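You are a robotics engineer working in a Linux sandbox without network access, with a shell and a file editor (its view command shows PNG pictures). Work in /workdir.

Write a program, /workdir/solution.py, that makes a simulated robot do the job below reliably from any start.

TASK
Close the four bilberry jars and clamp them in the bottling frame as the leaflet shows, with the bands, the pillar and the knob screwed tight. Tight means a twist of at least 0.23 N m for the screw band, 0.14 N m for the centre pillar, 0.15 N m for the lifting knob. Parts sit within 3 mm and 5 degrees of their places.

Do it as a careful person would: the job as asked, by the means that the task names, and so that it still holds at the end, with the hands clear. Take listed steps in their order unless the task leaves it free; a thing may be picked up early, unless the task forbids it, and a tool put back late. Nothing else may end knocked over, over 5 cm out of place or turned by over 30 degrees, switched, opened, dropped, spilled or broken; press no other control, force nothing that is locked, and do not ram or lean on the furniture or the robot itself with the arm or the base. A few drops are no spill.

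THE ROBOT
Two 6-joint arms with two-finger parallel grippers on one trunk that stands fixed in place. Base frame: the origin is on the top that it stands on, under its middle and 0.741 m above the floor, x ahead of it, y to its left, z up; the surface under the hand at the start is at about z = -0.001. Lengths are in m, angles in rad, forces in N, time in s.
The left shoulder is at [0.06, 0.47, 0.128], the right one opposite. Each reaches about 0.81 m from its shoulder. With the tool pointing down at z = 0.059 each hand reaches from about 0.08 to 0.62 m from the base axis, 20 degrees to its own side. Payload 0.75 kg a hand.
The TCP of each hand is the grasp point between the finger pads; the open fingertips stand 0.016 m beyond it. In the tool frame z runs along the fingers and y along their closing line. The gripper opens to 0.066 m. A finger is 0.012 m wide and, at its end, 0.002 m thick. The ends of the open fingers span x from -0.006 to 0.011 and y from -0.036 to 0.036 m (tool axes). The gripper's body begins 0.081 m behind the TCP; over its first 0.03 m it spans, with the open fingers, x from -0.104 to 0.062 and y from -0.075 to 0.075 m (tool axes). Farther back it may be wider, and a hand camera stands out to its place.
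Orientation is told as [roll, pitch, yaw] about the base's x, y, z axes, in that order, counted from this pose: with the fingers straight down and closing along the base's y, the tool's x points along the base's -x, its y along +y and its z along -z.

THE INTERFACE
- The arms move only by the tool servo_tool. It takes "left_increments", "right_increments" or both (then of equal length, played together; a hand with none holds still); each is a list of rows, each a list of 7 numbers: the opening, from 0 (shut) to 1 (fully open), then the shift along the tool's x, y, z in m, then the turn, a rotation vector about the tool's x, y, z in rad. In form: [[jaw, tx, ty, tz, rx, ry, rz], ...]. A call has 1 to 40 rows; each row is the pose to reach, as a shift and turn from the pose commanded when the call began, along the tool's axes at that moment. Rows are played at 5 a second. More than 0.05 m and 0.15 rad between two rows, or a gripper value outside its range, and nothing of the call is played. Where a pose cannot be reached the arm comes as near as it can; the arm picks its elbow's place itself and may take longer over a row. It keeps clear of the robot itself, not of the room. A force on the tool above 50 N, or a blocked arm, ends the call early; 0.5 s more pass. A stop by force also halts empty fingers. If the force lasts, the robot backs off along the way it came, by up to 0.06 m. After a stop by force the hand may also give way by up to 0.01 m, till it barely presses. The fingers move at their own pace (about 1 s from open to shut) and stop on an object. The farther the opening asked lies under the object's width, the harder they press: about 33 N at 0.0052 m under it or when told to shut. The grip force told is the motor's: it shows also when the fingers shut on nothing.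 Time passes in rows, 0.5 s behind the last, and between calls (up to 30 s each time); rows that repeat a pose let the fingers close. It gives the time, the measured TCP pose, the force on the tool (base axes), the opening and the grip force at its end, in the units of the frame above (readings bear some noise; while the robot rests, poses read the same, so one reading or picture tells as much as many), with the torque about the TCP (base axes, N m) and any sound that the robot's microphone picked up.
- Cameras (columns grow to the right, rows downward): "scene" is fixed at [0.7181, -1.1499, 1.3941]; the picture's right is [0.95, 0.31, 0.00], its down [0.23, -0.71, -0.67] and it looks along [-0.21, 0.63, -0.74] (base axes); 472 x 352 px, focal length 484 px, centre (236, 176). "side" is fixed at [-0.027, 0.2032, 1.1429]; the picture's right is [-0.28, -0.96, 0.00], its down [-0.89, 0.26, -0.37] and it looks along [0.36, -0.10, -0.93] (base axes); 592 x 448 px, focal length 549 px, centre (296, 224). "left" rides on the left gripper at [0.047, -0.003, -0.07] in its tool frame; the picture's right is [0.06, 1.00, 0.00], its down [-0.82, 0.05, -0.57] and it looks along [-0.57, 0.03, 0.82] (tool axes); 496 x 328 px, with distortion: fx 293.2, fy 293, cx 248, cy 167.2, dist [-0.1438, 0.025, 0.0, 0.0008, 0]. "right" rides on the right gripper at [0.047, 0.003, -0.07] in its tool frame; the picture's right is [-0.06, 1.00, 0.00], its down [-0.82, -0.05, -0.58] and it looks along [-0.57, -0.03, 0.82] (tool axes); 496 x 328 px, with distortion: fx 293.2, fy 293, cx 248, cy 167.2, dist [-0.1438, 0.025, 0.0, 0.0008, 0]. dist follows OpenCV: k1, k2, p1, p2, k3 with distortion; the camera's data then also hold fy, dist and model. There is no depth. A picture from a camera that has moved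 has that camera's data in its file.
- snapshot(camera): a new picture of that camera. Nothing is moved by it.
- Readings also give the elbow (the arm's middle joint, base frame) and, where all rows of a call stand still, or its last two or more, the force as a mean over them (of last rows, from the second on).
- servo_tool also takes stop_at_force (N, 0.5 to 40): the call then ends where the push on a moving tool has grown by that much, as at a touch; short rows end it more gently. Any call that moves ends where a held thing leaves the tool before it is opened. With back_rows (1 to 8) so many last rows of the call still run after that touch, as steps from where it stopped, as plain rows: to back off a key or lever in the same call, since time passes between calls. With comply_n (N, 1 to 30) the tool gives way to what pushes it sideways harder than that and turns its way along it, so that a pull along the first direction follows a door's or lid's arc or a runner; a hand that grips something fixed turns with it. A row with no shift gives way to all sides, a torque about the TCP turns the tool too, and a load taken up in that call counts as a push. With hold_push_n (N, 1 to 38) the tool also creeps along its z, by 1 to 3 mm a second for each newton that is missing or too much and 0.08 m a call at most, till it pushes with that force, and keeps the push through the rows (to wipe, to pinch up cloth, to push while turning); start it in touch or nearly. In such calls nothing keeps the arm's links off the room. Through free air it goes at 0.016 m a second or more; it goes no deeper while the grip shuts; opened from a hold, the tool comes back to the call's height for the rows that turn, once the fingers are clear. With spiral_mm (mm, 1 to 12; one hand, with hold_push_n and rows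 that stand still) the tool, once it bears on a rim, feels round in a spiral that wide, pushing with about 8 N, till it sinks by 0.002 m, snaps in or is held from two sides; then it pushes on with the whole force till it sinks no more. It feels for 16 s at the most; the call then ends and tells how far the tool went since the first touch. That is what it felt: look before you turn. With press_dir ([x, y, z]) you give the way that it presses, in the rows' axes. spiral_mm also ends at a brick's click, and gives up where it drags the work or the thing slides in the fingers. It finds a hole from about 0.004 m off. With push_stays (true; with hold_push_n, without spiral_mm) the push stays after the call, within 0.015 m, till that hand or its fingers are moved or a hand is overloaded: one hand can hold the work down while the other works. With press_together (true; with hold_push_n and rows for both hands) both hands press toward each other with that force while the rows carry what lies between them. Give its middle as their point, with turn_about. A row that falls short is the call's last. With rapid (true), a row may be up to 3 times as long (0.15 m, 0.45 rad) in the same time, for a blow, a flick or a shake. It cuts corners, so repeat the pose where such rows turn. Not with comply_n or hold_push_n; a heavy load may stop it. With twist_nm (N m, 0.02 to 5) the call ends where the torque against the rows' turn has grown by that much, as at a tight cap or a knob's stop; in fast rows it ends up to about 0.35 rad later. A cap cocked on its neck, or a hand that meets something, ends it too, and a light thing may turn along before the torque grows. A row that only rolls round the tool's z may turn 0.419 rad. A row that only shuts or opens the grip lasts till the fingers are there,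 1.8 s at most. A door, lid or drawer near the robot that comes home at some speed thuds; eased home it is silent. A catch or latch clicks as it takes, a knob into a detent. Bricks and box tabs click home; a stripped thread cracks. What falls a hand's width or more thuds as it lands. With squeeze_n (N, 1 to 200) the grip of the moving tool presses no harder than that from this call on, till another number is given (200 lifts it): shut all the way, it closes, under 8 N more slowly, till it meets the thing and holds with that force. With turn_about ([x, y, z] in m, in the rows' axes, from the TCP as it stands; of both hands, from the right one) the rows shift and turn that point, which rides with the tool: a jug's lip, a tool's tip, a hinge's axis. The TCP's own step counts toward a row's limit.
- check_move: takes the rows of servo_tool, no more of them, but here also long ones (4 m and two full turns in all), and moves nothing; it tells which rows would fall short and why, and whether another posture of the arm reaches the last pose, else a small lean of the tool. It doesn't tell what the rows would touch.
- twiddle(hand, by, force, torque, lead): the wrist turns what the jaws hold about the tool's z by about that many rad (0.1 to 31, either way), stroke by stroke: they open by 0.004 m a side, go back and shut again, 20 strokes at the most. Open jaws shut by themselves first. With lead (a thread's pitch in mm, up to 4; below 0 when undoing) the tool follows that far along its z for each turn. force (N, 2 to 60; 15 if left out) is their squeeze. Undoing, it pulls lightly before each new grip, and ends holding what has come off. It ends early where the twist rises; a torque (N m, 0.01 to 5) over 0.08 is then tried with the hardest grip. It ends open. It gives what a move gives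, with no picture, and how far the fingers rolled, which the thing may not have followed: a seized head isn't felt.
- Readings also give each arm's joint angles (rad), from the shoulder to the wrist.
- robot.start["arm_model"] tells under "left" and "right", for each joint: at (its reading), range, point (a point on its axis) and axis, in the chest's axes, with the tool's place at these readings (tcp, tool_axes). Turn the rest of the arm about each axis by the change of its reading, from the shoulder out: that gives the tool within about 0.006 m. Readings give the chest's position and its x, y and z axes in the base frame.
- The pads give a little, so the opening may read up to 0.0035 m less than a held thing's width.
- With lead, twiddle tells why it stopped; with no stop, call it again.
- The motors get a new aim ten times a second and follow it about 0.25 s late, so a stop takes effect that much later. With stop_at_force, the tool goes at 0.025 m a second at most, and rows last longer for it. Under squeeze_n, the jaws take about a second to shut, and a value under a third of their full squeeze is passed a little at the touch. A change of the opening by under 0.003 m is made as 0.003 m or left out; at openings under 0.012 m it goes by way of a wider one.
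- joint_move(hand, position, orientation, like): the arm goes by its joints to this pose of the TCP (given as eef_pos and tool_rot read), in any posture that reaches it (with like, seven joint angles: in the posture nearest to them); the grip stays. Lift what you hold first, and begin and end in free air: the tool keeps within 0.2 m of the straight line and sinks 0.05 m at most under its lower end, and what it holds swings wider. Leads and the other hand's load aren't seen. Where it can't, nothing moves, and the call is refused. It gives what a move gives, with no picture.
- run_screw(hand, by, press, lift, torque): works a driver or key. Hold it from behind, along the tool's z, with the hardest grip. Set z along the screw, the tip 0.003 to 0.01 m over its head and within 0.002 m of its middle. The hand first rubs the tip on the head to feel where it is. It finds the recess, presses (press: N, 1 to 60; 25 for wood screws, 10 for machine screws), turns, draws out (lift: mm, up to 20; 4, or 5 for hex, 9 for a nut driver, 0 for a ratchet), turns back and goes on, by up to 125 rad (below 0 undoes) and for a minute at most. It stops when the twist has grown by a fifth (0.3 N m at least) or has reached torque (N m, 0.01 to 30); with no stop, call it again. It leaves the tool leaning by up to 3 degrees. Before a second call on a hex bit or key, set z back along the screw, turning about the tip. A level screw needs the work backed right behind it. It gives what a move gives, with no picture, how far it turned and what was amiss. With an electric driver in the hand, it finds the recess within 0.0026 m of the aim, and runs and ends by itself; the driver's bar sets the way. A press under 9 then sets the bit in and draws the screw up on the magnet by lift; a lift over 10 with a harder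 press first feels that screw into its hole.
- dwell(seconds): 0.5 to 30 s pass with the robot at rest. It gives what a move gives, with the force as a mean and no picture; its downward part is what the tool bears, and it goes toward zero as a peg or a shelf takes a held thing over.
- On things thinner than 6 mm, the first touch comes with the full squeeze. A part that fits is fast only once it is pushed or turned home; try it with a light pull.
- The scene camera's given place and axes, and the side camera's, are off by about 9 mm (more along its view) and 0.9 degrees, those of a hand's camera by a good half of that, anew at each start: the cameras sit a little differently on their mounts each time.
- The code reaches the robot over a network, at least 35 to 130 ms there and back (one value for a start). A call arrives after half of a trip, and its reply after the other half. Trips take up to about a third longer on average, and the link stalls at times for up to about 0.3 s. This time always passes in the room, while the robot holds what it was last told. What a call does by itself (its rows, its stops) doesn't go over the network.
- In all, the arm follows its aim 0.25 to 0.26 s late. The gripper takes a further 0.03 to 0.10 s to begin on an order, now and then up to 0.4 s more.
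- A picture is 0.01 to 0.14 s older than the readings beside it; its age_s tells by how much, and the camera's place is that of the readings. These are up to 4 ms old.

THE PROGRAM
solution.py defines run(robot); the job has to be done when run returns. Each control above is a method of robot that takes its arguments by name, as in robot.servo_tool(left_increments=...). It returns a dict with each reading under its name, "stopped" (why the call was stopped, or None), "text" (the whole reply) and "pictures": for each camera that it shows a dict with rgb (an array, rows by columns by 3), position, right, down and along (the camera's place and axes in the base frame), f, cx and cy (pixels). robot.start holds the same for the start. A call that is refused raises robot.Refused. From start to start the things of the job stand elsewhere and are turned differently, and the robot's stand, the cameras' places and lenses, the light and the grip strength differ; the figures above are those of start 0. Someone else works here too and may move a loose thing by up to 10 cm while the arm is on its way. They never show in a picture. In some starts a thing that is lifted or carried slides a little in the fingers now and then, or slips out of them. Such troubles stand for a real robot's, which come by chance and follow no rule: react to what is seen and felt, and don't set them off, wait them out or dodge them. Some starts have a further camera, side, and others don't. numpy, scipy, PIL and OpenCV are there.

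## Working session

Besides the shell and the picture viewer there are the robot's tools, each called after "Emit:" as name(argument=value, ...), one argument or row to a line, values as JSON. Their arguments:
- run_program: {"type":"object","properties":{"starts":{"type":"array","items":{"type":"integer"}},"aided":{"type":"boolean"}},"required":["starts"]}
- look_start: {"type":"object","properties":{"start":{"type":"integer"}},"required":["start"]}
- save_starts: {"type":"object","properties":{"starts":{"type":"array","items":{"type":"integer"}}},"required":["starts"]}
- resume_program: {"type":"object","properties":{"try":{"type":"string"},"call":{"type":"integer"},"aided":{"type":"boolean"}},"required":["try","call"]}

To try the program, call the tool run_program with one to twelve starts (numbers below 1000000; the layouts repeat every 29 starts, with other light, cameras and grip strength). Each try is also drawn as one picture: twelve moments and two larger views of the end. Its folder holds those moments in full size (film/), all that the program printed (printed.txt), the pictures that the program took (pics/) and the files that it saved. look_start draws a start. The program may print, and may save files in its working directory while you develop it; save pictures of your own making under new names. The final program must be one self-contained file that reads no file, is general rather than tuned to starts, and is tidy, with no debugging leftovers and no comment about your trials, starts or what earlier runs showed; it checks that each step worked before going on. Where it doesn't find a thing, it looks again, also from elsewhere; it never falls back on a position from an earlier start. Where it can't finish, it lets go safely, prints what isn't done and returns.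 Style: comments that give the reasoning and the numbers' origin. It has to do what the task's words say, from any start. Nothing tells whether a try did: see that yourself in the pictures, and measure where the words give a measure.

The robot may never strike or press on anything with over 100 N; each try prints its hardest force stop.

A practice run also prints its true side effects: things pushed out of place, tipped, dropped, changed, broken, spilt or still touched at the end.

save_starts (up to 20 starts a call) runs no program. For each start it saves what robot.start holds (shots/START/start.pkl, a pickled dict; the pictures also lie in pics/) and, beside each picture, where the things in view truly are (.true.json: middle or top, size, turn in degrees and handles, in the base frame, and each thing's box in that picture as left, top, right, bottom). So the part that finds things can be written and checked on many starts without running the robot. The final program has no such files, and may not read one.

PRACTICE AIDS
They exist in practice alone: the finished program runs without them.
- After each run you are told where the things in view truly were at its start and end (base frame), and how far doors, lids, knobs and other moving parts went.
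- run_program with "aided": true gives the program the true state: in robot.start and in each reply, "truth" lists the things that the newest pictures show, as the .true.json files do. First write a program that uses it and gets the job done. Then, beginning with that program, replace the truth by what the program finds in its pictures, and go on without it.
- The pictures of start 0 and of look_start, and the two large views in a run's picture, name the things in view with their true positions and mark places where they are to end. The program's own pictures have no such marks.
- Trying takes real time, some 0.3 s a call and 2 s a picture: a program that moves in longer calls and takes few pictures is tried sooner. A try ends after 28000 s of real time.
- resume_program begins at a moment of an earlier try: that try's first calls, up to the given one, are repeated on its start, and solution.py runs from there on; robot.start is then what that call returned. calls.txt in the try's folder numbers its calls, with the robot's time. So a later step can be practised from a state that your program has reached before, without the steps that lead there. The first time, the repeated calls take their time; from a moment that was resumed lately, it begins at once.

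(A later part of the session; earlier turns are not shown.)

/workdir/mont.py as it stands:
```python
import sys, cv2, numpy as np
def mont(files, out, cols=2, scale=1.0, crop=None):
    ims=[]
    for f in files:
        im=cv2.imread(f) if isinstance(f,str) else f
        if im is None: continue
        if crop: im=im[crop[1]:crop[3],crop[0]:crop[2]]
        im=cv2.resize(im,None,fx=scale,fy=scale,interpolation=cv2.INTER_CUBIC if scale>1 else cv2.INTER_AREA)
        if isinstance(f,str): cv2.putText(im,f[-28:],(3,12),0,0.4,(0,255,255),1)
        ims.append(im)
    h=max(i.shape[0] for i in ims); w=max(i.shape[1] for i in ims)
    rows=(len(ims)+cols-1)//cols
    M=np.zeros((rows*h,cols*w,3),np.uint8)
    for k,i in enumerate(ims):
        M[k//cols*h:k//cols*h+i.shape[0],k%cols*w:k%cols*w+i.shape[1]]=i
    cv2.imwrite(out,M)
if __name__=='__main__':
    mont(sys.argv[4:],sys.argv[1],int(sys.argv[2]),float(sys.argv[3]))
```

```bash
cd /workdir && cat src/f_find.py && cat /tmp/find2.py && cat lab.py
```

```text
# ----------------------------------------------------------------------------------------
# Finding things on the table
# ----------------------------------------------------------------------------------------

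CELL = 0.004
# Maps of the table cover what the two arms can reach.
GRID = np.stack(np.meshgrid(np.arange(-0.25, 0.85, CELL), np.arange(-0.85, 0.95, CELL), [0.0], indexing="ij"), -1)[:, :, 0]


def ramp(value, low, high):
    return np.clip((value - low) / (high - low), 0, 1)


def mean_within(values, inner, outer):
    """The mean of a map over a ring round each cell."""
    span = np.arange(-int(outer / CELL) - 1, int(outer / CELL) + 2) * CELL
    radius = np.hypot(span, span[:, None])
    kernel = ramp(radius, outer + CELL / 2, outer - CELL / 2) * ramp(radius, inner - CELL, inner)
    return cv2.filter2D(values, -1, kernel / kernel.sum())


def tints(image):
    """Red and blue against green, as logarithms, which shade and exposure hardly change."""
    levels = np.log(image + 8)
    return levels[..., 0] - levels[..., 1], levels[..., 2] - levels[..., 1]


class Colours:
    """How much each pixel of a view looks like the table or like each kind of part, 0 to 1.

    The table is the one large surface that lacks red. The limits for the parts lie between
    their own tints (red, blue): berries (0.3, 0.25), rubber (0.5, -0.2) to (0.8, -1.2), brass
    (0.25, -0.8), and those of the things beside them: wood (0.17, -0.17), steel and paper (0.05, 0).
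    """

    def __init__(self, view, table_tint):
        red, blue = tints(view.image)
        table_red, table_blue = table_tint
        self.table = ramp(red, 0.25 * table_red, 0.6 * table_red) * ramp(abs(blue - table_blue), 0.25, 0.15)
        # Pale and dark things stand out best in red, against the table's own level near by.
        level = np.log(view.image[..., 0] + 8)
        ground = cv2.blur(level * self.table, (91, 91)) / (cv2.blur(self.table, (91, 91)) + 1e-6)
        grey = ramp(red, 0.3, 0.2) * ramp(blue, -0.35, -0.2)
        steel = ramp(level - ground, 0.1, 0.35) * grey * (1 - self.table)
        self.like = {
            FRAME: steel, PLATE: steel, PILLAR: steel,
            JAR: ramp(np.minimum(red, blue + 0.05), 0.08, 0.22),
            RING: ramp(red, 0.22, 0.4) * ramp(blue, 0.1, 0) * ramp(red + 0.4 * blue, 0.1, 0.2),
            DISC: ramp(level - ground, 0.08, 0.3) * ramp(red, 0.06, -0.04) * grey,
            BAND: ramp(blue, -0.2, -0.4) * ramp(red + 0.4 * blue, 0.22, 0.12),
            KNOB: ramp(level - red - ground + table_red, -0.15, -0.45) * grey * (1 - self.table) * ramp(blue, 0.35, 0.2),
        }


# The radii (mm) between which a part's top shows its colour, and how deep under the top.
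FACES = {FRAME: (0, 100, 0), JAR: (0, 14, 6), RING: (19, 24, 0), DISC: (0, 21, 0), BAND: (17, 26, 3),
         PILLAR: (0, 9, 0), PLATE: (0, 85, 19), KNOB: (0, 17, 3),
         TOPPLED[JAR]: (0, 26, 2), TOPPLED[PILLAR]: (0, 20, 0), TOPPLED[KNOB]: (0, 14, 14)}


def table_tint(views):
    """The table's tint in one camera: the middle one among all pixels that lack red."""
    red, blue = tints(np.array([view.image[::8, ::8] for view in views]))
    lacking = red < 0.6 * np.percentile(red, 5)
    return np.median(red[lacking]), np.median(blue[lacking])


def bare_table(height, views):
    """The cells that some view shows as bare table."""
    points = GRID + height * UP
    return np.any([view.shows(points) & (sample(cv2.erode(view.colours.table, np.ones((3, 3))), view.project(points)) > 0.5)
                   for view in views], 0)


def table_top(bare):
    """The cells that lie 2 cm or more inside the table's edge, which is convex."""
    patches = ndimage.label(ndimage.binary_opening(bare, iterations=3))[0]
    cells = np.argwhere(patches == np.bincount(patches[patches > 0]).argmax())[:, ::-1].astype(np.int32)
    return ndimage.binary_erosion(cv2.fillConvexPoly(np.zeros(bare.shape, np.uint8), cv2.convexHull(cells), 1), iterations=5)


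def pillar_edges(view, tops):
    """How clearly the upright edges of a pillar's shank and stud show, were its top at these points."""
    grooves, aside = cv2.GaussianBlur(view.grooves, (0, 0), 1.2), unit(np.cross(tops - view.eye, UP))
    edges = (view.normals(tops + (side * radius * aside + rise * UP) * MM, UP)
             for radius, rise in ((12, -40), (12, -22), (12, -6), (3.7, 12), (3.7, 24)) for side in (1, -1))
    return np.mean([agreement(sample(grooves, pixels), normals) for pixels, normals in edges], 0)


def candidates(shape, height, views, count, where=True, by_table=True):
    """The places where, over all views, a part's colour shows on its face and not round it."""
    inner, outer, depth = np.array(FACES[shape]) * MM
    points = GRID + (height - depth) * UP
    weights = np.array([view.shows(points) / (1 + (norm(points - view.eye) / 0.5) ** 4) for view in views])

    def mean(maps, doubt):
        return sum(weight * values for weight, values in zip(weights, maps)) / (weights.sum(0) + doubt)

    colour = mean((sample(view.colours.like[shape.kind], view.project(points)) for view in views), 0.05)
    score = mean_within(colour, inner, outer)
    if shape is PILLAR:  # its flanks mirror the table and the leaflet may lie behind its top, so edges decide
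        score = (score + 0.5) * mean((pillar_edges(view, points) for view in views), 0.3)
        score *= mean_within(bare_table(height - shape.height, views).astype(float), 0.015, 0.03) > 0.5
    else:
        score -= mean_within(colour, 1.2 * outer + 0.008, 1.5 * outer + 0.012)
    if by_table and shape is not PILLAR:
        table = mean((sample(view.colours.table, view.project(points)) for view in views), 0.05)
        score *= ramp(mean_within(table, outer, outer + 0.06), 0.03, 0.15)
    peaks = (score == ndimage.maximum_filter(score, int(2 * outer / CELL) + 1)) & (score > 0.08) & where
    order = np.argsort(-score[peaks])[:count]
    return [(Thing(shape, place + height * UP), value) for place, value in zip(GRID[peaks][order], score[peaks][order])]


from lab import *
from multiprocessing import Pool
cv2.setNumThreads(1)
def f(name):
  o=[]
  for run,sc,V,t in laid(name):
    k=t.shape.kind; R=[]; c0=sc.confirm
    def conf(g,v): r=c0(g,v); R.append(r); return r
    sc.confirm=conf; n=len(sc.loose); t0=time.time(); sc.find(k,V); new=sc.loose[n:]
    near=[r for r in R if norm((r[1].top-t.top)[:2])<.04]; y0=yaw_of(new[0].axes) if new else yaw_of(t.axes)
    m=lambda L:max([r[0] for r in L],default=0)
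    o.append('%s %s right %.2f wrong %.2f upright %.2f far %.2f'%(run,k.name,m([r for r in near if r[1].shape is not k and abs(wrap(yaw_of(r[1].axes)-y0))<.3]),m([r for r in near if r[1].shape is not k and abs(wrap(yaw_of(r[1].axes)-y0))>.3]),m([r for r in near if r[1].shape is k]),m([r for r in R if norm((r[1].top-t.top)[:2])>.04]))+str([(p.shape is not k,((p.top-t.top)[:2]*1e3).round().tolist(),round(float(wrap(yaw_of(p.axes)-yaw_of(t.axes))),2)) for p in new])+' %d %.0fs'%(len(R),time.time()-t0))
  return '\n'.join(o)
with Pool(2) as p: print('\n'.join(p.map(f,['jar','pillar','knob'])))
# offline helpers
import glob,pickle,json,time,sys,os
exec(''.join(open(f).read() for f in sorted(glob.glob('/workdir/src/*.py'))))
from calls import load
from mont import mont
np.set_printoptions(precision=2,suppress=True,linewidth=200)
class Fake:
    def __init__(s,start): s.start=start
RUNS={**{s:f'008_start{s}' for s in (0,1,3,5,8,11,14,17,20,22,25,26)},2:'007_start2',27:'007_start27'}
def views_of(run):
    L=load(run); rb=Fake(L[0][2]); arms={n:Arm(rb,n) for n in('left','right')}; V=[]
    for k,kw,r in L[1:]:
        if k=='snapshot':
            v=View(arms[kw['camera']],r['pictures'][kw['camera']]); v.rgb=r['pictures'][kw['camera']]['rgb']; v.truth=r.get('truth'); V.append(v)
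        elif 'left_eef_pos' in r:
            for a in arms.values(): a.read(r)
    return list(arms.values()),V
def old_views():
    rb=Fake(pickle.load(open('shots/1/start.pkl','rb'))); arms={n:Arm(rb,n) for n in('left','right')}; V=[]
    for l in pickle.load(open('runs/004_start1/log.pkl','rb')):
        if l.get('pic') is None: continue
        a=arms[l['n']]; a.angles=a.links.angles(np.insert(l['q'],2,0)); a.read_pose=(np.array(l['p']),np.array(l['R'])); a.width=l['w']
        v=View(a,l['pic']); v.rgb=l['pic']['rgb']; V.append(v)
    return list(arms.values()),V
def draw(s,size=360,thing=None,pad=1.25,txt=''):
    v=s.view; t=thing or s.thing; P=v.project(t.at(s.points)); 
    if len(P)==0: return np.zeros((size,size,3),'u1')
    c=(P.max(0)+P.min(0))/2; h=max((P.max(0)-P.min(0)).max()*pad/2,12); k=size/2/h
    M=np.array([[-k,0,size/2+k*c[0]],[0,-k,size/2+k*c[1]]]); im=cv2.warpAffine(np.ascontiguousarray(v.rgb[...,::-1]),M,(size,size),flags=cv2.INTER_CUBIC)
    ok=np.ones(len(P),bool)
    if hasattr(s,'planes') and len(s.planes)==len(P): ok=(abs(s.equations(t,1)[0])<.9)&(s.clear>.25)
    for p,o in zip(P,ok): cv2.circle(im,tuple(int(x) for x in np.round(16*(M@np.r_[p,1]))),16,(0,255,0) if o else (0,0,255),-1,cv2.LINE_AA,4)
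    cv2.putText(im,'%s %.2f %.2f'%(txt,s.support,s.seen),(2,12),0,.45,(0,255,255),1); return im
def truth_of(st):
    T={}
    for f in glob.glob(f'shots/{st}/pics/*.true.json'):
        d=json.load(open(f)); d=d if isinstance(d,list) else d.get('things',d)
        for t in d: T[(t['name'],tuple(t['centre']))]=t
    return list(T.values())
SH={'bottling frame':FRAME,'bilberry jar':JAR,'sealing ring':RING,'glass disc':DISC,'screw band':BAND,'keeper plate':PLATE}
def true_things(st,table):
    return [Thing(SH[t['name']],[*t['centre'][:2],table+(0.028 if t['name']=='sealing ring' else SH[t['name']].height)],about_z(np.radians(t['yaw']))) for t in truth_of(st)]
def calib_truth(st,av=None):
    arms,V=av or views_of(RUNS[st]); C=Calibration(arms)
    for a in arms:
        for v in [v for v in V if v.arm is a][1:8:3]: C.add_fingers(v)
    C.solve(); T=true_things(st,0.0); fr=[t for t in T if t.shape is FRAME][0]; done=set()
    for sp in ([.015,.015,.015,.03,.03,.04],[.004]*3+[.01]*3):
        for v in V:
            v.update()
            if v in done: continue
            s=Sighting(v,fr,sp)
            if s.support>.7 and s.seen>.3: C.evidence.append((s,fr)); done.add(v)
        C.solve()
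    for v in V: v.update()
    for t in T:
        if t is not fr: t.top[2]+=C.table
    return arms,V,C,T,fr
def rim_ids(s):
    sh=s.thing.shape; P=s.points/MM; ids=np.zeros(len(P),int); best=np.full(len(P),1e9); up=abs(s.tangents[:,2])>.5
    for i,((o,_),d,h) in enumerate(sh.rims):
        e=norm(P[:,None,:2]-o).min(1)+abs(P[:,2]+d)+up*100; ids[e<best]=i; best=np.minimum(e,best)
    for i,((o,_),a,b) in enumerate(sh.walls):
        e=norm(P[:,None,:2]-o).min(1)+(~up)*100; ids[e<best]=i+len(sh.rims); best=np.minimum(e,best)
    out=np.where(up[:,None],unit(P*[1,1,0]),np.cross(s.tangents,UP)); return ids,out
def analyse(Cs,base=[1e-6]*6,lens=[1e-6]*3,link=1e-6,wob=None,zs=1e-6,show=True,pat=.7,armsd=None,grip=[1e-6]*6,dh=1e-6,common=[1e-6]*6):
    # one linear step with extra unknowns, shapes shared by all calibrations
    idx={}; sc=[]; st=[]
    def slot(k,s,v=None):
        if k not in idx: idx[k]=np.arange(len(sc),len(sc)+len(s)); sc.extend(s); st.extend(np.zeros(len(s)) if v is None else v)
        return idx[k]
    rows=[]
    for C in Cs:
        for s,t in C.evidence:
            v=s.view; a=v.arm; sl={C:slot(C,[.01],[C.table]),a:slot(a,C.ARM if armsd is None else armsd,a.errors),v:slot(v,C.WOBBLE if wob is None else wob,v.wobble)}
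            if t: sl[t]=slot(t,[.05,.05,zs,1e-6,1e-6,.1 if t.shape.sides else 1e-6])
            u,M=C.motions(v,t,sl); m,J,w=s.equations(t or Thing(None,v.tcp,v.tool),1e9); U=[u]; A=[J@M]
            if t:
                U.append(slot((a,'base'),base)); A.append(-J@carried(t.top-a.links.shoulder))
                el,wr,tc,_,_=a.links.chain(v.angles); U.append(slot((a,'link'),[link]*2)); A.append(-J[:,:3]@unit(np.array([el-a.links.shoulder,wr-el])).T)
                U.append(slot((a,'grip'),grip)); A.append(-J@carried(t.top-v.tcp)@np.kron(np.eye(2),v.tool))
                U.append(slot((C.arms[0],'common'),common)); A.append(-J@carried(t.top))
                U.append(slot((a,'gain'),[dh]*6)); A.append(-J@carried(t.top-v.tcp)@a.links.jacobian(v.angles)*(v.angles-[-a.side,.3,1.3,0,1.6,0]))
                sh=t.shape; n=len(sh.rims)+len(sh.walls); ids,out=rim_ids(s); oh=np.eye(n)[ids]
                U+=[slot((sh,'r'),[1e-6 if sh is FRAME else .001]+[.001]*(n-1)),slot((sh,'depth'),[1e-6]+[.002]*(n-1)),slot((sh,'top'),[1e-6 if sh is BAND else .003])]
                A+=[oh*(J[:,:3]*(out@t.axes.T)).sum(1)[:,None],-oh*J[:,2:3],J[:,2:3]]
                X=(t.at(s.points)-v.eye)@v.axes; X=unit(X); pl=s.planes*293
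                U.append(slot((a,'lens'),lens)); A.append(np.c_[(pl[:,:2]*X[:,:2]).sum(1),pl[:,:2]*X[:,2:]])
            rows.append((np.concatenate(U),np.hstack(A),m,w))
    sc=np.array(sc); st=np.array(st); x=np.zeros(len(sc))
    for p in (3,1.5,pat,pat,pat):
        H=np.eye(len(sc)); g=st/sc; g=g.copy(); cost=0
        for u,A,m,w in rows:
            r=m+A@x[u]; ww=w/(1+(r/p)**2); B=A*sc[u]; H[np.ix_(u,u)]+=(B.T*ww)@B; g[u]+=(B.T*ww)@m; cost+=(w*p*p*np.log1p((r/p)**2)).sum()
        cost+=(((st+x)/sc)**2).sum(); x=-np.linalg.solve(H,g)*sc
    W=np.array([(st+x)[i] for k,i in idx.items() if isinstance(k,View)]); print('cost %.0f  evid %.0f'%(cost,cost+np.linalg.slogdet(H)[1]),'wob',W.std(0)*1e3)
    if show:
        for k,i in idx.items():
            if isinstance(k,tuple) and sc[i].max()>2e-6 and (show>1 or isinstance(k[0],Shape)): print(k[0].name,k[1],x[i]*1e3)
            if isinstance(k,Arm) and show>1: print(k.name,(st+x)[i]*1e3)
    return idx,x
def add_parts(C,V,T,fr,kinds,sps=(.006,.003),far=.5,sup=.7):
    for sp in sps:
        C.evidence=[e for e in C.evidence if e[1] in(None,fr)]
        for t in T:
            if t.shape not in kinds: continue
            for v in V:
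                if norm(v.eye-t.top)>far: continue
                s=Sighting(v,t,[sp,sp,.002,0,0,.3*(t.shape is PILLAR)+.02*(t.shape is JAR)],[o for o in T if o is not t and o.shape in(JAR,PILLAR)])
                if s.support>sup and s.seen>.6: C.evidence.append((s,t)); s.rel=(v.axes.T@(s.thing.top-v.eye),v.axes.T@s.thing.axes)
        C.solve((10,3,1,1,1,1))
        for v in V: v.update()
        for s,t in C.evidence:
            if hasattr(s,'rel'): s.thing=Thing(t.shape,s.view.eye+s.view.axes@s.rel[0],s.view.axes@s.rel[1])
def start1():
    arms,V=old_views(); a2,V2=views_of(RUNS[1])
    for v in V2: v.arm=arms[v.arm.name=='right']
    arms,VV,C,T,fr=calib_truth(1,(arms,V+V2))
    for t in T:
        if t is not fr: t.top[0]-=.007
    T+=[Thing(KNOB,[.5096,.2475,C.table+KNOB.height]),Thing(PILLAR,[.4585,.124,C.table+PILLAR.height])]
    return arms,VV,C,T,fr
def hough(pairs,rs,ds,outline=lambda r:circle(r,48),minang=0):
    # pairs: (view,thing). mean edge agreement for each (depth, radius), near and far halves
    H=np.zeros((2,len(ds),len(rs))); N=H.copy()
    O=np.array([outline(r)[0] for r in rs]); n=outline(1)[1]; tg=np.cross(UP,np.pad(n,[(0,0),(0,1)]))
    P=np.concatenate([np.broadcast_to(O,(len(ds),)+O.shape),np.broadcast_to(-ds[:,None,None,None],(len(ds),)+O.shape[:2]+(1,))],-1).reshape(-1,len(n),3)*MM
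    for v,t in pairs:
        e=(v.eye-t.top)@t.axes; W=t.at(P); px,nn=v.normals(W,tg@t.axes.T); ag=agreement(sample(v.grooves,px),nn); ok=v.shows(W); f=(unit(e[:2]-P[...,:2])*n).sum(-1)
        for k,sg in enumerate((1,-1)):
            m=ok&(f*sg>.1); H[k]+=(ag*m).sum(1).reshape(H.shape[1:]); N[k]+=m.sum(1).reshape(H.shape[1:])
    return H/np.maximum(N,1)
def heat(H,rs,ds,k=8,txt=''):
    im=cv2.applyColorMap(np.clip(H/max(H.max(),.3)*255,0,255).astype('u1'),cv2.COLORMAP_TURBO); sx=k*(rs[1]-rs[0])*2; sy=k*(ds[1]-ds[0]); im=cv2.resize(im,None,fx=sx,fy=sy,interpolation=cv2.INTER_CUBIC)
    pk=(H==ndimage.maximum_filter(H,5))&(H>.55*H.max()); out=sorted([(round(float(H[i,j]),2),float(round(rs[j],2)),float(round(ds[i],2))) for i,j in zip(*np.nonzero(pk))])[::-1][:8]; print(txt,out)
    for j,r in enumerate(rs):
        if abs(r%5)<1e-6: cv2.putText(im,'|%d'%r,(int((j+.5)*sx)-2,10),0,.35,(255,255,255),1)
    for i,d in enumerate(ds):
        if abs(d%10)<1e-6: cv2.putText(im,'-%d'%d,(0,int((i+.5)*sy)+4),0,.35,(255,255,255),1)
    return im
def coloured(arms,V):
    for a in arms:
        tt=table_tint([v for v in V if v.arm is a])
        for v in V:
            if v.arm is a: v.colours=Colours(v,tt)
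LOG=[]
def log(*a): LOG.append(a)
def seen_of(run):
    L=load(run); f=open(f'/workdir/runs/{run}/seen/all.pkl','rb'); S=[]
    while True:
        try: S.append(pickle.load(f))
        except EOFError: break
    rb=Fake(pickle.load(open('/workdir/shots/0/start.pkl','rb'))); off=int(open(f'/workdir/runs/{run}/log.txt').read(4)) if 'arm_model' not in L[0][2] or L[0][2].get('time',0)>0 else 0
    for s in S:
        r=L[s['call']-off][2]; a=Arm(rb,s['arm']); a.errors=s['errors']; a.angles=s['angles']; a.read_pose=s['read_pose']; a.width=s['width']
        s['arm_']=a; s['pic']=r['pictures'][s['arm']]; s['truth']=r.get('truth')
    return S
def view_of(s):
    v=View(s['arm_'],s['pic']); v.rgb=s['pic']['rgb']; return v
def moves(run,ids,name='right'):
    L=load(run); off=int(open(f'/workdir/runs/{run}/log.txt').read(4)) if L[0][2].get('time')!=0 else 0
    a=Arm(Fake(pickle.load(open('/workdir/shots/0/start.pkl','rb'))),name); prev=None
    for i in ids:
        k,kw,r=L[i-off]
        if name+'_eef_pos' not in r: continue
        a.read(r); q=a.links.solve(*a.read_pose); p,R=a.read_pose
        if prev and name+'_increments' in kw:
            row=np.array(kw[name+'_increments'][-1]); c=a.links.solve(prev[1]+prev[2]@row[1:4],prev[2]@rotation(row[4:]))-prev[0]
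            print(i,len(kw[name+'_increments']),'cmd',(c*1e3).round(0),'dq',((q-prev[0])*1e3).round(0),'dp',((p-prev[1])@about_z(q[0])*1e3).round(1),'F',(a.force@about_z(q[0])).round(0),a.width)
        else: print(i,k,q)
        prev=(q,p,R)
def data(run,name):
    L=load(run); off=int(open(f'/workdir/runs/{run}/log.txt').read(4)) if L[0][2].get('time')!=0 else 0
    a=Arm(Fake(pickle.load(open('/workdir/shots/0/start.pkl','rb'))),name); a.read(L[0][2]); cmd=a.read_pose; seg=0; D=[]
    for i,(k,kw,r) in enumerate(L):
        if i==0 or name+'_eef_pos' not in r: continue
        a.read(r); n=0
        if k=='joint_move' and kw['hand']==name: cmd=(np.array(kw['position']),Rotation.from_euler('xyz',kw['orientation']).as_matrix()@DOWN); seg+=1
        elif name+'_increments' in kw:
            n=len(kw[name+'_increments']); row=np.array(kw[name+'_increments'][-1]); cmd=(cmd[0]+cmd[1]@row[1:4],cmd[1]@rotation(row[4:]))
            if r['stopped']: cmd=a.read_pose; seg+=1
        else: continue
        q=a.links.solve(*a.read_pose); el,wr,tcp,R,ax=a.links.chain(q); J=a.links.jacobian(q)
        D.append(dict(i=i+off,n=n,seg=seg,c=a.links.solve(*cmd),tau=(carried(wr-tcp)@J).T@np.r_[a.force,a.moment],lev=a.links.levers(q),q=q,w=a.width))
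    return D
def joints(run,name,lo,hi):
    D=[d for d in data(run,name) if lo<=d['i']<=hi]; p=D[0]; print('q',p['q'])
    for d in D[1:]:
        f=lambda v:' '.join('%4.0f'%x for x in v)
        print(d['i'],'%2d'%d['n'],'dc',f((d['c']-p['c'])*1e3),'| dq',f((d['q']-p['q'])*1e3),'| tau',f(d['tau']*100)); p=d
BYNAME={s.name:s for s in (FRAME,JAR,RING,DISC,BAND,PILLAR,PLATE,KNOB,RACK,SPOT,*ARM_BASE,TRUNK_FOOT)}
def radii(v,t,others=(),sp=None):
    s=Sighting(v,t,sp if sp is not None else [.002,.002,.003,0,0,.02],others)
    if s.support<.6: return None
    ids,out=rim_ids(s); n=len(t.shape.rims)+len(t.shape.walls); ray=s.thing.top-v.eye; t2=Thing(t.shape,v.eye+ray*(t.top-v.eye)[2]/ray[2],s.thing.axes)
    w=s.equations(s.thing,.7)[2]; m,J,_=s.equations(t2,1); A=np.c_[J[:,:2],np.eye(n)[ids]*(J[:,:3]*(out@t2.axes.T)).sum(1)[:,None]]*MM
    x=-np.linalg.solve((A.T*w)@A+np.diag([.01,.01]+[.3]*n),(A.T*w)@m); return np.r_[norm(ray)*1e3,(s.thing.top-t.top)[2]*1e3,x[2:]]
def show(*a): pass
SURVEYS=sorted(set(RUNS.values()))+['037_start13','037_start7']+['040_start%d'%s for s in (4,6,9,10,12,15,16,18,19,21,23)]
def surveyed(run):
    arms,V=views_of(run); V=V[:22] if run>='030' else V; coloured(arms,V); sc=Scene(arms); f=f'/tmp/cal_{run}.pkl'
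    if os.path.exists(f): E,W,sc.calibration.table,top,ax=pickle.load(open(f,'rb')); sc.frame=Thing(FRAME,top,ax)
    else:
        for a in arms: assert sc.calibrate([v for v in V if v.arm is a])
        sc.adjust(V); E=[a.errors for a in arms]; W=[v.wobble for v in V]; pickle.dump((E,W,sc.table,sc.frame.top,sc.frame.axes),open(f,'wb'))
    for a,e in zip(arms,E): a.errors=e
    for v,w in zip(V,W): v.wobble=w; v.update()
    return sc,arms,V
def rows_of(L,i,name):
    a=Arm(Fake(L[0][2]),name); j=i-1
    while name+'_eef_pos' not in L[j][2]: j-=1
    a.read(L[j][2]); p,R=a.read_pose; print('from',p*1e3,a.angles)
    for row in np.array(L[i][1][name+'_increments']): P=(p+R@row[1:4],R@rotation(row[4:])); print('  ',(P[0]*1e3).round(),a.links.solve(*P))
    a.read(L[i][2]); print('to',a.read_pose[0]*1e3,a.angles,L[i][2]['time']-L[j][2]['time'])
def job_of(run,call):
    class U(pickle.Unpickler):
        def persistent_load(s,p): return None if p=='robot' else globals()[p[6:]] if p.startswith('class ') else BYNAME[p]
    return U(open(f'/workdir/runs/{run}/job{call}.pkl','rb')).load()
def stock(run):
    f=f'/tmp/stock_{run}.pkl'
    class P(pickle.Pickler):
        def persistent_id(s,o):
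            if isinstance(o,Fake): return 'robot'
            if isinstance(o,Shape): return o.name
            if isinstance(o,type) and globals().get(o.__name__) is o: return 'class '+o.__name__
    class U(pickle.Unpickler):
        def persistent_load(s,p): return None if p=='robot' else globals()[p[6:]] if p.startswith('class ') else BYNAME[p]
    if not os.path.exists(f):
        st=int(run.split('start')[1])%29; arms,V=views_of(run); V=V[:22] if run>='030' else V; coloured(arms,V); sc=Scene(arms)
        for a in arms: assert sc.calibrate([v for v in V if v.arm is a])
        sc.adjust(V); sc.take_stock(V)
        for t in true_things(st,sc.table):
            if t.shape is not FRAME and sc.missing(t.shape) and min(norm((l.top-t.top)[:2]) for l in sc.loose)>.02: sc.loose.append(t)
        P(open(f,'wb')).dump((sc,arms))
    return U(open(f,'rb')).load()
def sets():
    S=pickle.load(open('/tmp/sets.pkl','rb')); rb=Fake(pickle.load(open('/workdir/shots/0/start.pkl','rb')))
    for s in S:
        a=Arm(rb,s['arm']); a.errors=s['errors']; a.angles=s['angles']; a.read_pose=s['read_pose']; a.width=s['width']; a.table_tint=s['arm_']; s['arm_']=a
        s['oth']=[Thing(BYNAME[n],t,x) for n,t,x in s['others']]; s['guess']=Thing(BYNAME[s['shape']],s['gtop'],s['gaxes'])
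    return S
def later_views(run,call,n=3,job=None):
    job=job_of(run,job or call); arms,V=views_of(run); L=load(run); ids=[i for i,l in enumerate(L) if l[0]=='snapshot']
    for a,b in zip(arms,job.arms): a.errors=b.errors; a.table_tint=b.table_tint
    for v,i in zip(V,ids): v.update(); v.call=i
    return job,[v for v in V if v.call>call][:n]
BYNAME.update({k.name+'~':s for k,s in TOPPLED.items()})
def laid(only=''):
    for run,call,name,top,yaw,vs in pickle.load(open('/tmp/laid2.pkl','rb')):
        if only not in name: continue
        job=job_of(run,call); sc=job.scene; V=[]; sc.loose=[t for t in sc.loose if norm(t.top-top)>.003]
        for n,r,p in vs:
            a=job.arms[n=='right']; a.read(r); V.append(View(a,p)); V[-1].rgb=p['rgb']
        yield run,sc,V,Thing(TOPPLED[BYNAME[name]],top,about_z(yaw))
```

```bash
cd /workdir && cat src/i_job.py src/j_run.py
```

```text
# ----------------------------------------------------------------------------------------
# Handling one part
# ----------------------------------------------------------------------------------------


def approach(arm, tcp, axes):
    """Level to above a pose, then down to it."""
    over = arm.within_reach(np.array([*tcp[:2], arm.tcp[2]]), axes), axes
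    if arm.go(between((arm.tcp, arm.axes), over, 0.025, 0.13) + between(over, (tcp, axes), 0.012, 0.13)):
        arm.fix_command()
        arm.line(tcp, axes, 0.012)


def tilted_back(arm, point, axes, drop):
    """The axes that turn into the given ones while the shoulder lowers a point by `drop`."""
    motion = arm.motion_at(point)[:, 1]
    return rotation(motion[3:] * drop / motion[2]) @ axes


def straddle(arm, aim, axes, grounded):
    """Lowers the open fingers to a grip; if `grounded`, till their tips stand on what bears the part."""
    for _ in range(3):  # the shoulder sticks and slips, and may end some millimetres too deep
        arm.creep(PADS, aim + 0.007 * UP, tilted_back(arm, PADS, axes, 0.007))
        arm.centre(PADS, aim, 0.0008)
        arm.lower(PADS, aim[2], 0.005 * grounded)
        arm.poise()
        if grounded or arm.tool.at(PADS)[2] > aim[2] - 0.002:
            break


def level_axes(arm, axes, seat, rise):
    """The planned axes, corrected for how the part sits in the fingers, as far as reach allows."""
    for share in (1, 0.5, 0):
        level = rotation(share * (arm.grip is not CRADLE) * np.cross(axes @ arm.held.axes[:, 2], UP)) @ axes
        if seat.shape is JAR:
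            level = about_z(wrap(yaw_of(seat.axes) - yaw_of(level @ arm.held.axes), np.pi / 2)) @ level
        if arm.reaches(seat.top + rise * UP - level @ arm.held.top, level):
            break
    return level


def set_down(arm, axes, seat, fit):
    """Centres the held part over its seat and lowers it till it rests. Tells how much too high."""
    foot, aim = arm.held.foot, seat.foot
    axes, hook = level_axes(arm, axes, seat, fit.entry + 0.01), np.zeros(3)
    if fit is FITS[RING]:
        # The ring's free side goes first, low and a little too far, and is drawn back against the neck.
        axes, hook = rotation(0.05 * ahead_of(axes)) @ axes, -0.0015 * axes[:, 1] * [1, 1, 0]
    rest = max(fit.thread, fit.ledge + ((foot - FINGER[1:3]) @ axes[2]).max())
    entry = max(fit.entry, rest)
    inside = max(entry - 0.006, rest)

    def height():
        log('  pose', (arm.tool.at(foot) - aim) @ about_z(yaw_of(axes)) * 1e3, 'tilt', ((arm.axes @ arm.held.axes)[:2, 2] * 1e3).round(), 'F', arm.force.round(), 'w', arm.width)
        return arm.tool.at(foot)[2] - aim[2]

    def sink(level, passed, radii):
        """Lowers the part toward a level, and stirs it while it rests on a rim above `passed`."""
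        for radius in (0, *radii):
            if radius:
                log('  STIR', radius)
                arm.stir(foot, aim, radius, 16, True)
            arm.lower(foot, aim[2] + level, 0.005 if level == rest else 0.001)
            if height() < passed:
                return True
        return False

    start = tilted_back(arm, foot, axes, 0.01)
    approach(arm, aim + hook + (entry + 0.014) * UP - start @ foot, start)
    arm.creep(foot, aim + hook + (entry + 0.009) * UP, start)
    arm.centre(foot, aim + hook + entry * UP, 0.0005 if fit.entry else 0.005)
    if sink(inside, max(entry - 0.0025, inside + 0.002), (0.004, 0.006, 0.008) if fit.entry else ()) and inside > rest:
        if inside > rest + 0.004:
            arm.creep(foot, np.array([*arm.tool.at(foot)[:2], aim[2] + rest + 0.003]), axes, 0.01)
        sink(rest, rest + 0.0035, (0.003, 0.005))
    if hook.any():
        shake = np.outer([0, 1, -1, 0.5, 0], MM * ahead_of(axes))
        arm.sway(foot, np.linspace(0, aim - 0.8 * hook - arm.tool.at(foot), 5) + shake, True)
    return height() - rest


def set_on_stud(arm, axes, seat, fit):
    """The same for the knob. It takes the stud only from within 1 mm, and then sinks by a mere
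    3.5 mm, which sight cannot tell. So the stud's end is felt first, 5 mm off the middle."""
    error = set_down(arm, axes, Thing(KNOB, seat.top + fit.entry * UP + 0.005 * axes[:, 1]), Fit())
    # It may also catch half way down, so the 2 mm that count as home begin 1 mm too low.
    home = seat.top + (error - MM) * UP
    for attempt in range(12):  # the tries spread from the middle like a sunflower's seeds
        offset = 0.0008 * np.sqrt(attempt) * about_z(2.4 * attempt)[:, 0]
        if abs(excess := set_down(arm, axes, Thing(KNOB, home + offset), fit)) < 0.002:
            return excess
        log('  MISSED')
    return np.inf


def let_go(arm):
    """Opens the fingers a little, draws them up clear and backs off to where the camera sees the part."""
    grip, arm.held = arm.grip, None
    arm.poise()
    arm.set_fingers(OPEN if grip is CRADLE else min(arm.width + (0.012 if grip.y else 0.008), OPEN))
    clear = arm.tcp + (grip.touch + grip.beyond + 0.012) * UP
    arm.line(arm.within_reach(clear, arm.axes), arm.axes, 0.012)
    arm.grip, arm.opening = None, OPEN
    back = clear + 0.015 * UP - 0.025 * ahead_of(arm.axes) + grip.y * arm.axes[:, 1]
    arm.line(arm.within_reach(back, arm.axes), arm.axes)


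def tighten(arm, torque):
    """Turns on in small steps with the hardest grip, well past a torque or till the pads slip.
    Tells whether the torque was passed; the wrist's own friction adds up to 0.06 N m to the reading."""
    arm.set_fingers(0, 200)
    goal, end, most = 1.4 * torque + 0.06, arm.angles[5] + 0.25, 0.0
    for _ in range(25):
        # The wrist gives by about a tenth of a rad for each N m.
        stopped = arm.roll(np.clip(0.1 * (goal + 0.02 - arm.twist), 0.008, 0.03), 0.01)
        most = max(most, arm.twist)
        log('    tight R %.3f tq %.2f' % (arm.angles[5], arm.twist), arm.force.round(), arm.width)
        if stopped or most > goal or arm.angles[5] > end:
            break
    return most > 1.1 * torque + 0.06


def grip_anew(arm, axes, top, first_roll):
    """Opens, rolls the wrist back and shuts again on a part that stands on its thread."""
    grip, point = arm.grip, np.array([0, 0, TIP - arm.grip.beyond])
    # The grip has drawn the hand onto the part's axis, so that is where it stays.
    middle = np.array([*arm.tool.at(point)[:2], top - grip.touch])
    for _ in range(3):
        arm.poise()
        arm.set_fingers(min(grip.width + 0.012, OPEN))
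        if not arm.command_known:
            arm.fix_command()
        if norm((middle - arm.tool.at(point)) * [1, 1, 0.6]) > 0.0025 or norm(arm.axes[:, 2] - axes[:, 2]) > 0.03:
            arm.creep(point, middle, rotation(np.cross(arm.axes[:, 2], axes[:, 2])) @ arm.axes, 0.01)
            arm.centre(point, middle, MM)
        # Sixths of a turn bring the pads back on the pillar's flats.
        arm.roll(-np.pi / 3 * max((arm.angles[5] - first_roll) // (np.pi / 3), 0), 0.4)
        arm.lower(point, middle[2])
        arm.set_fingers(0, grip.squeeze)
        if abs(arm.width - grip.width) < 0.004:
            return True
        log('  REGRIP', arm.width)
        middle[2] -= 0.002
    return False


def screw(arm, axes, seat, rolls):
    """Screws down the part that the hand has set on its thread, stroke by stroke between two
    rolls of the wrist. It has to come tight at the thread's end, neither before nor never."""
    fit, held, turned = FITS[seat.shape], arm.held, 0.0
    whole = 2 * np.pi * fit.thread / fit.pitch
    arm.held = None  # whatever happens now, it must not be carried off
    for _ in range(80):
        begin = arm.angles[5]
        arm.poise(sinking=True)
        stopped = arm.roll(max(rolls[1] - begin, 0), 0.1, fit.pitch, twist_nm=0.12)
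        if stopped and turned + arm.angles[5] - begin < 0.6 * whole:
            # It binds early, as when cocked; turned back a little, it finds its thread.
            log('  BINDS')
            arm.roll(max(rolls[0] - arm.angles[5], -0.8), 0.1, fit.pitch)
        elif stopped and tighten(arm, fit.torque):
            log('  SCREWED', seat.shape.name, turned + arm.angles[5] - begin, arm.twist, (arm.tcp[2] - TIP + arm.grip.beyond + arm.grip.touch - seat.top[2]) * 1e3)
            return
        turned += arm.angles[5] - begin
        log('  stroke %.2f R %.2f' % (turned, arm.angles[5]), (arm.tool.at([0, 0, TIP - arm.grip.beyond]) + arm.grip.touch * UP - seat.top) * 1e3, (arm.axes[:2, 2] * 1e3).round(), arm.force.round(), arm.width, state(seat))
        if turned > 2 * whole + 4 * np.pi:
            arm.held = held
            raise Trouble(f"the {seat.shape.name} does not take its thread")
        if not grip_anew(arm, axes, seat.top[2] + fit.thread * max(1 - turned / whole, 0), rolls[0]):
            break
    raise Stuck(f"the {seat.shape.name} could not be screwed home")


# ----------------------------------------------------------------------------------------
# The job
# ----------------------------------------------------------------------------------------

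# Poses as Arm.polar_pose takes them. The first looks sweep the table; the last five go round
# the frame with the wrist turned ever farther, which tells the joints' offsets apart.
PARKED = (0.0, 0.2, 0.3, -0.1)
SWEEP = [(inward, 0.2, 0.3, -0.15) for inward in (-0.7, -0.2, 0.3, 0.8, 1.3, 1.85)]
ROUND = [(1.15, 0.38, 0.26, 0, 1.0), (1.0, 0.42, 0.26, 0, 0.2), (0.9, 0.42, 0.26, 0.1, -0.6),
         (0.9, 0.42, 0.26, 0, -1.4), (1.0, 0.42, 0.24, -0.1, -2.3)]


class Job:
    def __init__(self, robot):
        self.robot = robot
        self.arms = [Arm(robot, "left"), Arm(robot, "right")]
        self.scene = Scene(self.arms)
        self.busy = self.arms[1]  # the arm that is not parked
        self.frame_lost = False

    def look(self, arm):
        return View(arm, self.robot.snapshot(camera=arm.name)["pictures"][arm.name])

    def check_hold(self, arm):
        """Fingers that have lost a part either meet or do not press."""
        if arm.held and arm.grip is not CRADLE and (arm.width < 0.0015 or arm.pinch < 3):
            part, arm.held = arm.tool.outside(arm.held), None
            raise self.scene.lose(part, "slipped out of the fingers")

    def travel(self, arm, tcp, axes):
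        """A long way. Only one arm is ever over the work; the other is parked first."""
        if self.busy not in (arm, None):
            self.park()
        self.busy = arm
        # Not every stop has a cause: a soft ring counts as having left the tool whenever it yields.
        for _ in range(4):
            if not arm.command_known and arm.tcp[2] > 0.05:
                arm.fix_command()
            mapped = self.scene.room is not None
            stopped = arm.go(route(self.scene, arm, tcp, axes) if mapped else arm.arc((arm.tcp, arm.axes), (tcp, axes)))
            self.check_hold(arm)
            if not stopped:
                return
            if norm(arm.tcp - arm.within_reach(tcp, axes)) < 0.015:
                arm.fix_command()
                return
            if "robot's body" in stopped and gap_to_trunk(arm.tcp) < 0.15:
                arm.line(arm.tcp + [0, np.copysign(0.02, arm.tcp[1]), 0], arm.axes)
        raise Trouble(f"the {arm.name} arm did not get through: {stopped}")

    def park(self):
        if self.busy:
            self.travel(self.busy, *self.busy.polar_pose(*PARKED))
            self.busy.command_known = False  # a stop of the other arm resets this one's command too
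        self.busy = None

    def tour(self, arm, poses):
        views = []
        for pose in poses:
            self.travel(arm, *pose)
            views.append(self.look(arm))
        arm.table_tint = arm.table_tint or table_tint(views)
        return views

    def sweep(self, arm):
        return self.tour(arm, [arm.polar_pose(*pose) for pose in SWEEP + ROUND])

    def look_round(self, place):
        """Views of a place and of some 15 cm round it, from three sides."""
        arm, turns = min(self.arms, key=lambda arm: norm(place - arm.links.shoulder)), np.linspace(-2.4, 2.4, 17)
        axes = tool_axes(arm.bearing_to(place) + turns)
        tcp = cruising(self.scene, arm, place * [1, 1, 0] - 0.11 * ahead_of(axes), axes)
        costs = crowding(self.scene, tcp, axes) + 100 * ~arm.reaches(tcp, axes) + turns**2 / 2
        chosen = []
        for _ in range(3):
            chosen.append(costs.argmin())
            costs += 5 * (abs(turns - turns[chosen[-1]]) < 0.8)
        return self.tour(arm, [(tcp[k], axes[k]) for k in sorted(chosen)])

    def survey(self):
        views = []
        for arm in self.arms:
            own = self.sweep(arm)
            if not self.scene.calibrate(own):
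                raise Stuck("the bottling frame was not found")
            views += own
        self.scene.adjust(views)
        self.scene.take_stock(views)
        if closer := [view for shape in PARTS for view in self.follow_hints(shape)]:
            self.scene.map_room(views + closer)

    def search(self, shape):
        """Looks for missing parts: closely at the likely places, then over the whole table anew."""
        scene = self.scene
        for anew in (False, True):
            if anew and scene.missing(shape):
                scene.find(shape, [view for arm in self.arms for view in self.sweep(arm)])
            self.follow_hints(shape)

    def follow_hints(self, shape):
        views = []
        for place in self.scene.hints[shape][:4]:
            if self.scene.missing(shape):
                log('SEARCH', shape.name, False, place * 1e3)
                views += self.look_round(place)
                self.scene.find(shape, views[-3:])
        self.scene.hints[shape] = []
        return views

    def find_frame(self):
        """Looks for the frame from three sides, in case that it has been moved."""
        found = [self.scene.follow_frame(view) or self.scene.follow_frame(view, shift=0.04)
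                 for view in self.look_round(self.scene.frame.top)]
        self.frame_lost = not any(found)

    def locate(self, arm, part, axes, shift, turn):
        """Measures a loose part anew, and returns the tool's axes, squared with its flats if it has any."""
        seen = sight_loose(self.look(arm), part, shift, turn, self.scene.tall([part]))
        show('take', seen)
        if not is_there(seen):
            raise self.scene.lose(part, "is not where it was")
        change = rotation_vector(seen.thing.axes @ part.axes.T)
        part.become(seen.thing)
        if norm(change) > 0.15:
            raise Trouble(f"the {part.shape.name} needs another grip")
        return about_z(change[2]) @ axes

    def take(self, part, leg):
        scene, arm, grip, axes = self.scene, leg.arm, leg.grip, leg.take
        log('=====', part.shape.name, arm.name, 'lean', tilt_of(axes), 'cost', leg.cost, part.top * 1e3, leg.target.top * 1e3)
        self.travel(arm, first_look(scene, part, grip, axes), axes)
        axes = self.locate(arm, part, axes, 0.005, 0.2)
        arm.grip, arm.opening = grip, grip.gape
        approach(arm, grip_place(part, grip, axes) + (grip.touch + grip.beyond + 0.012) * UP, axes)
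        axes = self.locate(arm, part, axes, 0.002, 0.05)
        for turn in (0, 0.26, 0.13, 0.26):
            if turn:
                arm.set_fingers(grip.gape)
                beside = about_z([turn, -turn]) @ axes
                axes = beside[grip_costs(scene, arm, part, grip, beside).argmin()]
            aim = grip_place(part, grip, axes) + axes @ PADS
            # A ring is too low for a grip by sight alone; but on a jar there is nothing to stand on.
            straddle(arm, aim, axes, part.shape is RING and part.top[2] < scene.frame.top[2] + 0.01)
            arm.set_fingers(grip.width if grip is CRADLE else 0, grip.squeeze)
            log('  shut', (arm.tool.at(PADS) - aim) @ axes * 1e3, arm.force.round(), arm.width, arm.pinch)
            # Pads that have bitten into a ring's 4 mm wall cling to it on opening, so they try beside that place.
            if not (grip.y and 0.002 < arm.width < 0.00375):
                break
        if abs(arm.width - grip.width) > min(0.003, grip.width / 2) or (grip is CRADLE and arm.pinch > 5):
            raise Trouble(f"the fingers did not close properly on the {part.shape.name}")
        top = aim + axes @ [grip.x - PADS[0], 0, -grip.beyond] + grip.touch * UP
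        yaw = yaw_of(part.axes) + wrap(yaw_of(arm.axes) + np.pi / 2 - yaw_of(part.axes), np.pi)
        arm.held = arm.tool.inside(Thing(part.shape, top, about_z(yaw)))
        arm.held.top[1] = grip.y
        scene.loose.remove(part)
        scene.hints[part.shape.kind].append(part.top)
        # The first rows are short, so that a ring slides gently off its peg.
        arm.go([(arm.within_reach(arm.tcp + rise * MM * UP, axes), arm.axes) for rise in (1, 3, 6, 9, 12, 18, 26, 36, 50)])
        self.check_hold(arm)
        if abs(arm.width - grip.width) > 0.004:
            arm.lower(PADS, aim[2])
            arm.held = None
            raise scene.lose(part, "slid in the fingers")

    def sight_held(self, view):
        """Measures how the part sits in the fingers; it may have slid or swung about their closing line."""
        arm, part = view.arm, view.arm.tool.outside(view.arm.held)
        flat = part.shape in (RING, DISC)
        swing = 0.01 if part.shape is KNOB else 0.04  # its few, soft edges cannot tell a lean
        spread = np.array([0.002, 0.0005, 0.003, 0.08, 0.12, 0] if flat else [0.002, 0.0005, 0.002, 0.005, swing, 0.005])
        slide = np.eye(6)[2] * arm.grip.touch / 4
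        seen = Sighting(view, part, spread, axes=view.tool)
        slid = Sighting(view, part.moved(-slide), 3 * spread + slide / 2, axes=view.tool)
        seen = slid if slid.support > seen.support + 0.08 else seen
        show('held', seen)
        if not is_there(seen, 0.42 if part.shape is KNOB else 0.55):
            raise Trouble(f"the {part.shape.name} does not show in the fingers")
        arm.held = arm.tool.inside(seen.thing)
        return seen.thing

    def sight_stack(self, view, stack, others=()):
        """Measures the frame and the uppermost part of a stack anew."""
        missed = self.scene.follow_frame(view, others) is False and not self.scene.follow_frame(view, others, 0.008)
        if len(stack) > 1:
            guess = self.scene.seat(stack, stack[-1].shape)
            guess.shape = MOUTH if guess.shape is JAR else guess.shape
            seen = Sighting(view, guess, standing(MM), others)
            show('target', seen)
            if seen.support > 0.5 and seen.seen > 0.5:
                stack[-1].become(seen.thing)
                return
        if missed:
            self.frame_lost = True
            raise Trouble("the bottling frame is not where it was")

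    def lay(self, leg):
        """Lays the held part on the table and returns it."""
        arm, spot = leg.arm, leg.target
        if spot.shape is not arm.held.shape:
            arm.held = arm.held.outside(Thing(spot.shape, *arm.held.shape.standing))
        self.travel(arm, spot.top - leg.put @ arm.held.top + 0.04 * UP, leg.put)
        set_down(arm, leg.put, spot, Fit())
        spot.axes = about_z(yaw_of(arm.axes @ arm.held.axes))
        self.scene.loose.append(spot)
        if arm.grip is CRADLE:
            self.shed_ring(arm, spot)
        let_go(arm)
        return spot

    def shed_ring(self, arm, ring):
        """A cradled ring may stay wedged on one finger, 1 cm up; a light squeeze springs it free."""
        arm.poise()
        for squeeze in (0.04, 0.037, 0.034, 0.03):
            arm.set_fingers(OPEN)
            seen = Sighting(self.look(arm), ring, [0.005, 0.005, 0.005, 0.02, 0.02, 0])
            show('shed', seen)
            if seen.support > 0.5 and seen.thing.top[2] < ring.top[2] + 0.005:
                ring.top[:2] = seen.thing.top[:2]
                return
            log('  WEDGED')
            arm.set_fingers(squeeze)

    def put(self, leg, stack):
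        """Sets the held part on its stack, screws it tight if it has a thread, and checks it."""
        scene, arm, shape = self.scene, leg.arm, leg.target.shape
        self.travel(arm, lookout(scene, leg.target, leg.grip, leg.put), leg.put)
        view = self.look(arm)
        part = self.sight_held(view)
        if shape is not PLATE:
            self.sight_stack(view, stack, [part] * (shape is not RING))
        seat, fit = scene.seat(stack, shape), FITS[shape]
        if shape in (DISC, BAND):  # should it have to come off again, what lies under it may come along
            scene.doubted.append(stack[-1])
        excess = (set_on_stud if shape is KNOB else set_down)(arm, leg.put, seat, fit)
        self.check_hold(arm)
        if excess > 0.005:
            raise Trouble(f"the {shape.name} does not go in")
        if fit.thread:
            screw(arm, leg.put, seat, stroke_range(scene, arm, stack, leg.put))
        if shape is PILLAR:
            seat.axes = about_z(yaw_of(arm.axes) + np.pi / 2)
        let_go(arm)
        log('  ex %.1f' % (excess * 1e3))
        # A part that came tight at its thread's end is home; the others are looked at.
        stack.append(seat if fit.thread else self.inspect(arm, stack, shape))
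        log('  PUT', shape.name, state(seat))

    def inspect(self, arm, stack, shape):
        """Returns the part on its seat if it shows there, home and level; in doubt it looks twice."""
        scene, sightings, errors = self.scene, [], []
        for second in (False, True):
            if second:
                arm.line(arm.within_reach(arm.tcp + 0.02 * UP - 0.04 * ahead_of(arm.axes), arm.axes), arm.axes)
            view = self.look(arm)
            scene.follow_frame(view, [scene.seat(stack, shape)])
            seat = scene.seat(stack, shape)
            seen = sight_seated(view, seat, scene.tall(stack))
            show('set', seen)
            log('  RESULT', shape.name, (seen.thing.top - seat.top) * 1e3, 'tilt %.1f' % np.degrees(tilt_of(seen.thing.axes)), 'sup %.2f' % seen.support, state(seat))
            if is_there(seen):
                sightings.append(seen)
                errors.append((seen.thing.top - seat.top, seen.thing.axes[:, 2]))
                off, normal = np.mean(errors, 0)
                # A disc that leans on its soft ring by up to 7 degrees is pressed level by the band.
                if norm(normal[:2]) < (0.12 if shape is DISC else 0.052) and norm(off[:2]) < 0.0035 and off[2] < 0.003:
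                    return seat
        if not sightings:
            raise scene.lose(seat, "is not on its seat")
        scene.loose.append(max(sightings, key=lambda seen: seen.support).thing)
        raise Trouble(f"the {shape.name} sits askew")

    def fit(self, part, stack):
        """Brings one part onto its stack, by way of a handier place if need be."""
        scene, seat = self.scene, self.scene.seat(stack, part.shape.kind)
        for _ in range(2 if part.shape is seat.shape else 4):
            if not (leg := detour(scene, self.arms, part, seat)):
                break
            self.take(part, leg)
            part = self.lay(leg)
        leg = best_leg(scene, self.arms, part, GRIPS[part.shape], seat)
        if leg.cost == np.inf:
            raise Trouble(f"the {part.shape.name} or its place is out of reach")
        if stack[-1] in scene.doubted and part.gap(seat.top) > 0:
            self.travel(leg.arm, first_look(scene, seat, leg.grip, leg.put), leg.put)
            under = stack.pop()
            stack.append(self.inspect(leg.arm, stack, under.shape))
        if part.shape is PLATE:  # in the hand it hides the frame, so that is measured now
            self.travel(leg.arm, lookout(scene, seat, leg.grip, leg.put), leg.put)
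            self.sight_stack(self.look(leg.arm), stack)
        self.take(part, leg)
        self.put(leg, stack)

    def free_hand(self):
        """Lays on the table what a hand still carries, or else just opens it and draws it back."""
        arm = self.busy
        try:
            if arm and arm.held:
                self.scene.lose(self.lay(way_to_table(self.scene, arm)), "was laid down")
        except Trouble:
            if arm.held:
                raise
        if arm and arm.grip:
            let_go(arm)

    def assemble(self):
        """Fits the parts kind by kind. After a trouble it starts over from what it then sees."""
        scene, troubles = self.scene, dict.fromkeys(PARTS, 0)
        while shape := next(filter(scene.waiting, PARTS), None):
            try:
                if self.frame_lost:
                    self.find_frame()
                if scene.hints[shape] or not scene.lying(shape):
                    self.search(shape)
                if scene.lying(shape):
                    self.fit(*next_pair(scene, self.arms, shape))
                elif scene.waiting(shape):
                    raise Stuck(f"a {shape.name} was not found")
            except Trouble as trouble:
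                log('TROUBLE', trouble)
                troubles[shape] += 1
                if troubles[shape] > 15:
                    raise
                self.free_hand()
            save(self)


def run(robot):
    job, failures = Job(robot), (Trouble, Stuck, robot.Refused)
    try:
        job.survey()
        job.assemble()
    except failures as failure:
        lacking = [f"{len(stacks)} x {shape.name}" for shape in PARTS if (stacks := job.scene.waiting(shape))]
        print(f"Not done, because {failure}. Still to be fitted: {', '.join(lacking)}.")
    try:
        job.free_hand()
        job.park()
    except failures as failure:
        print(f"The hands are not clear, because {failure}.")
```

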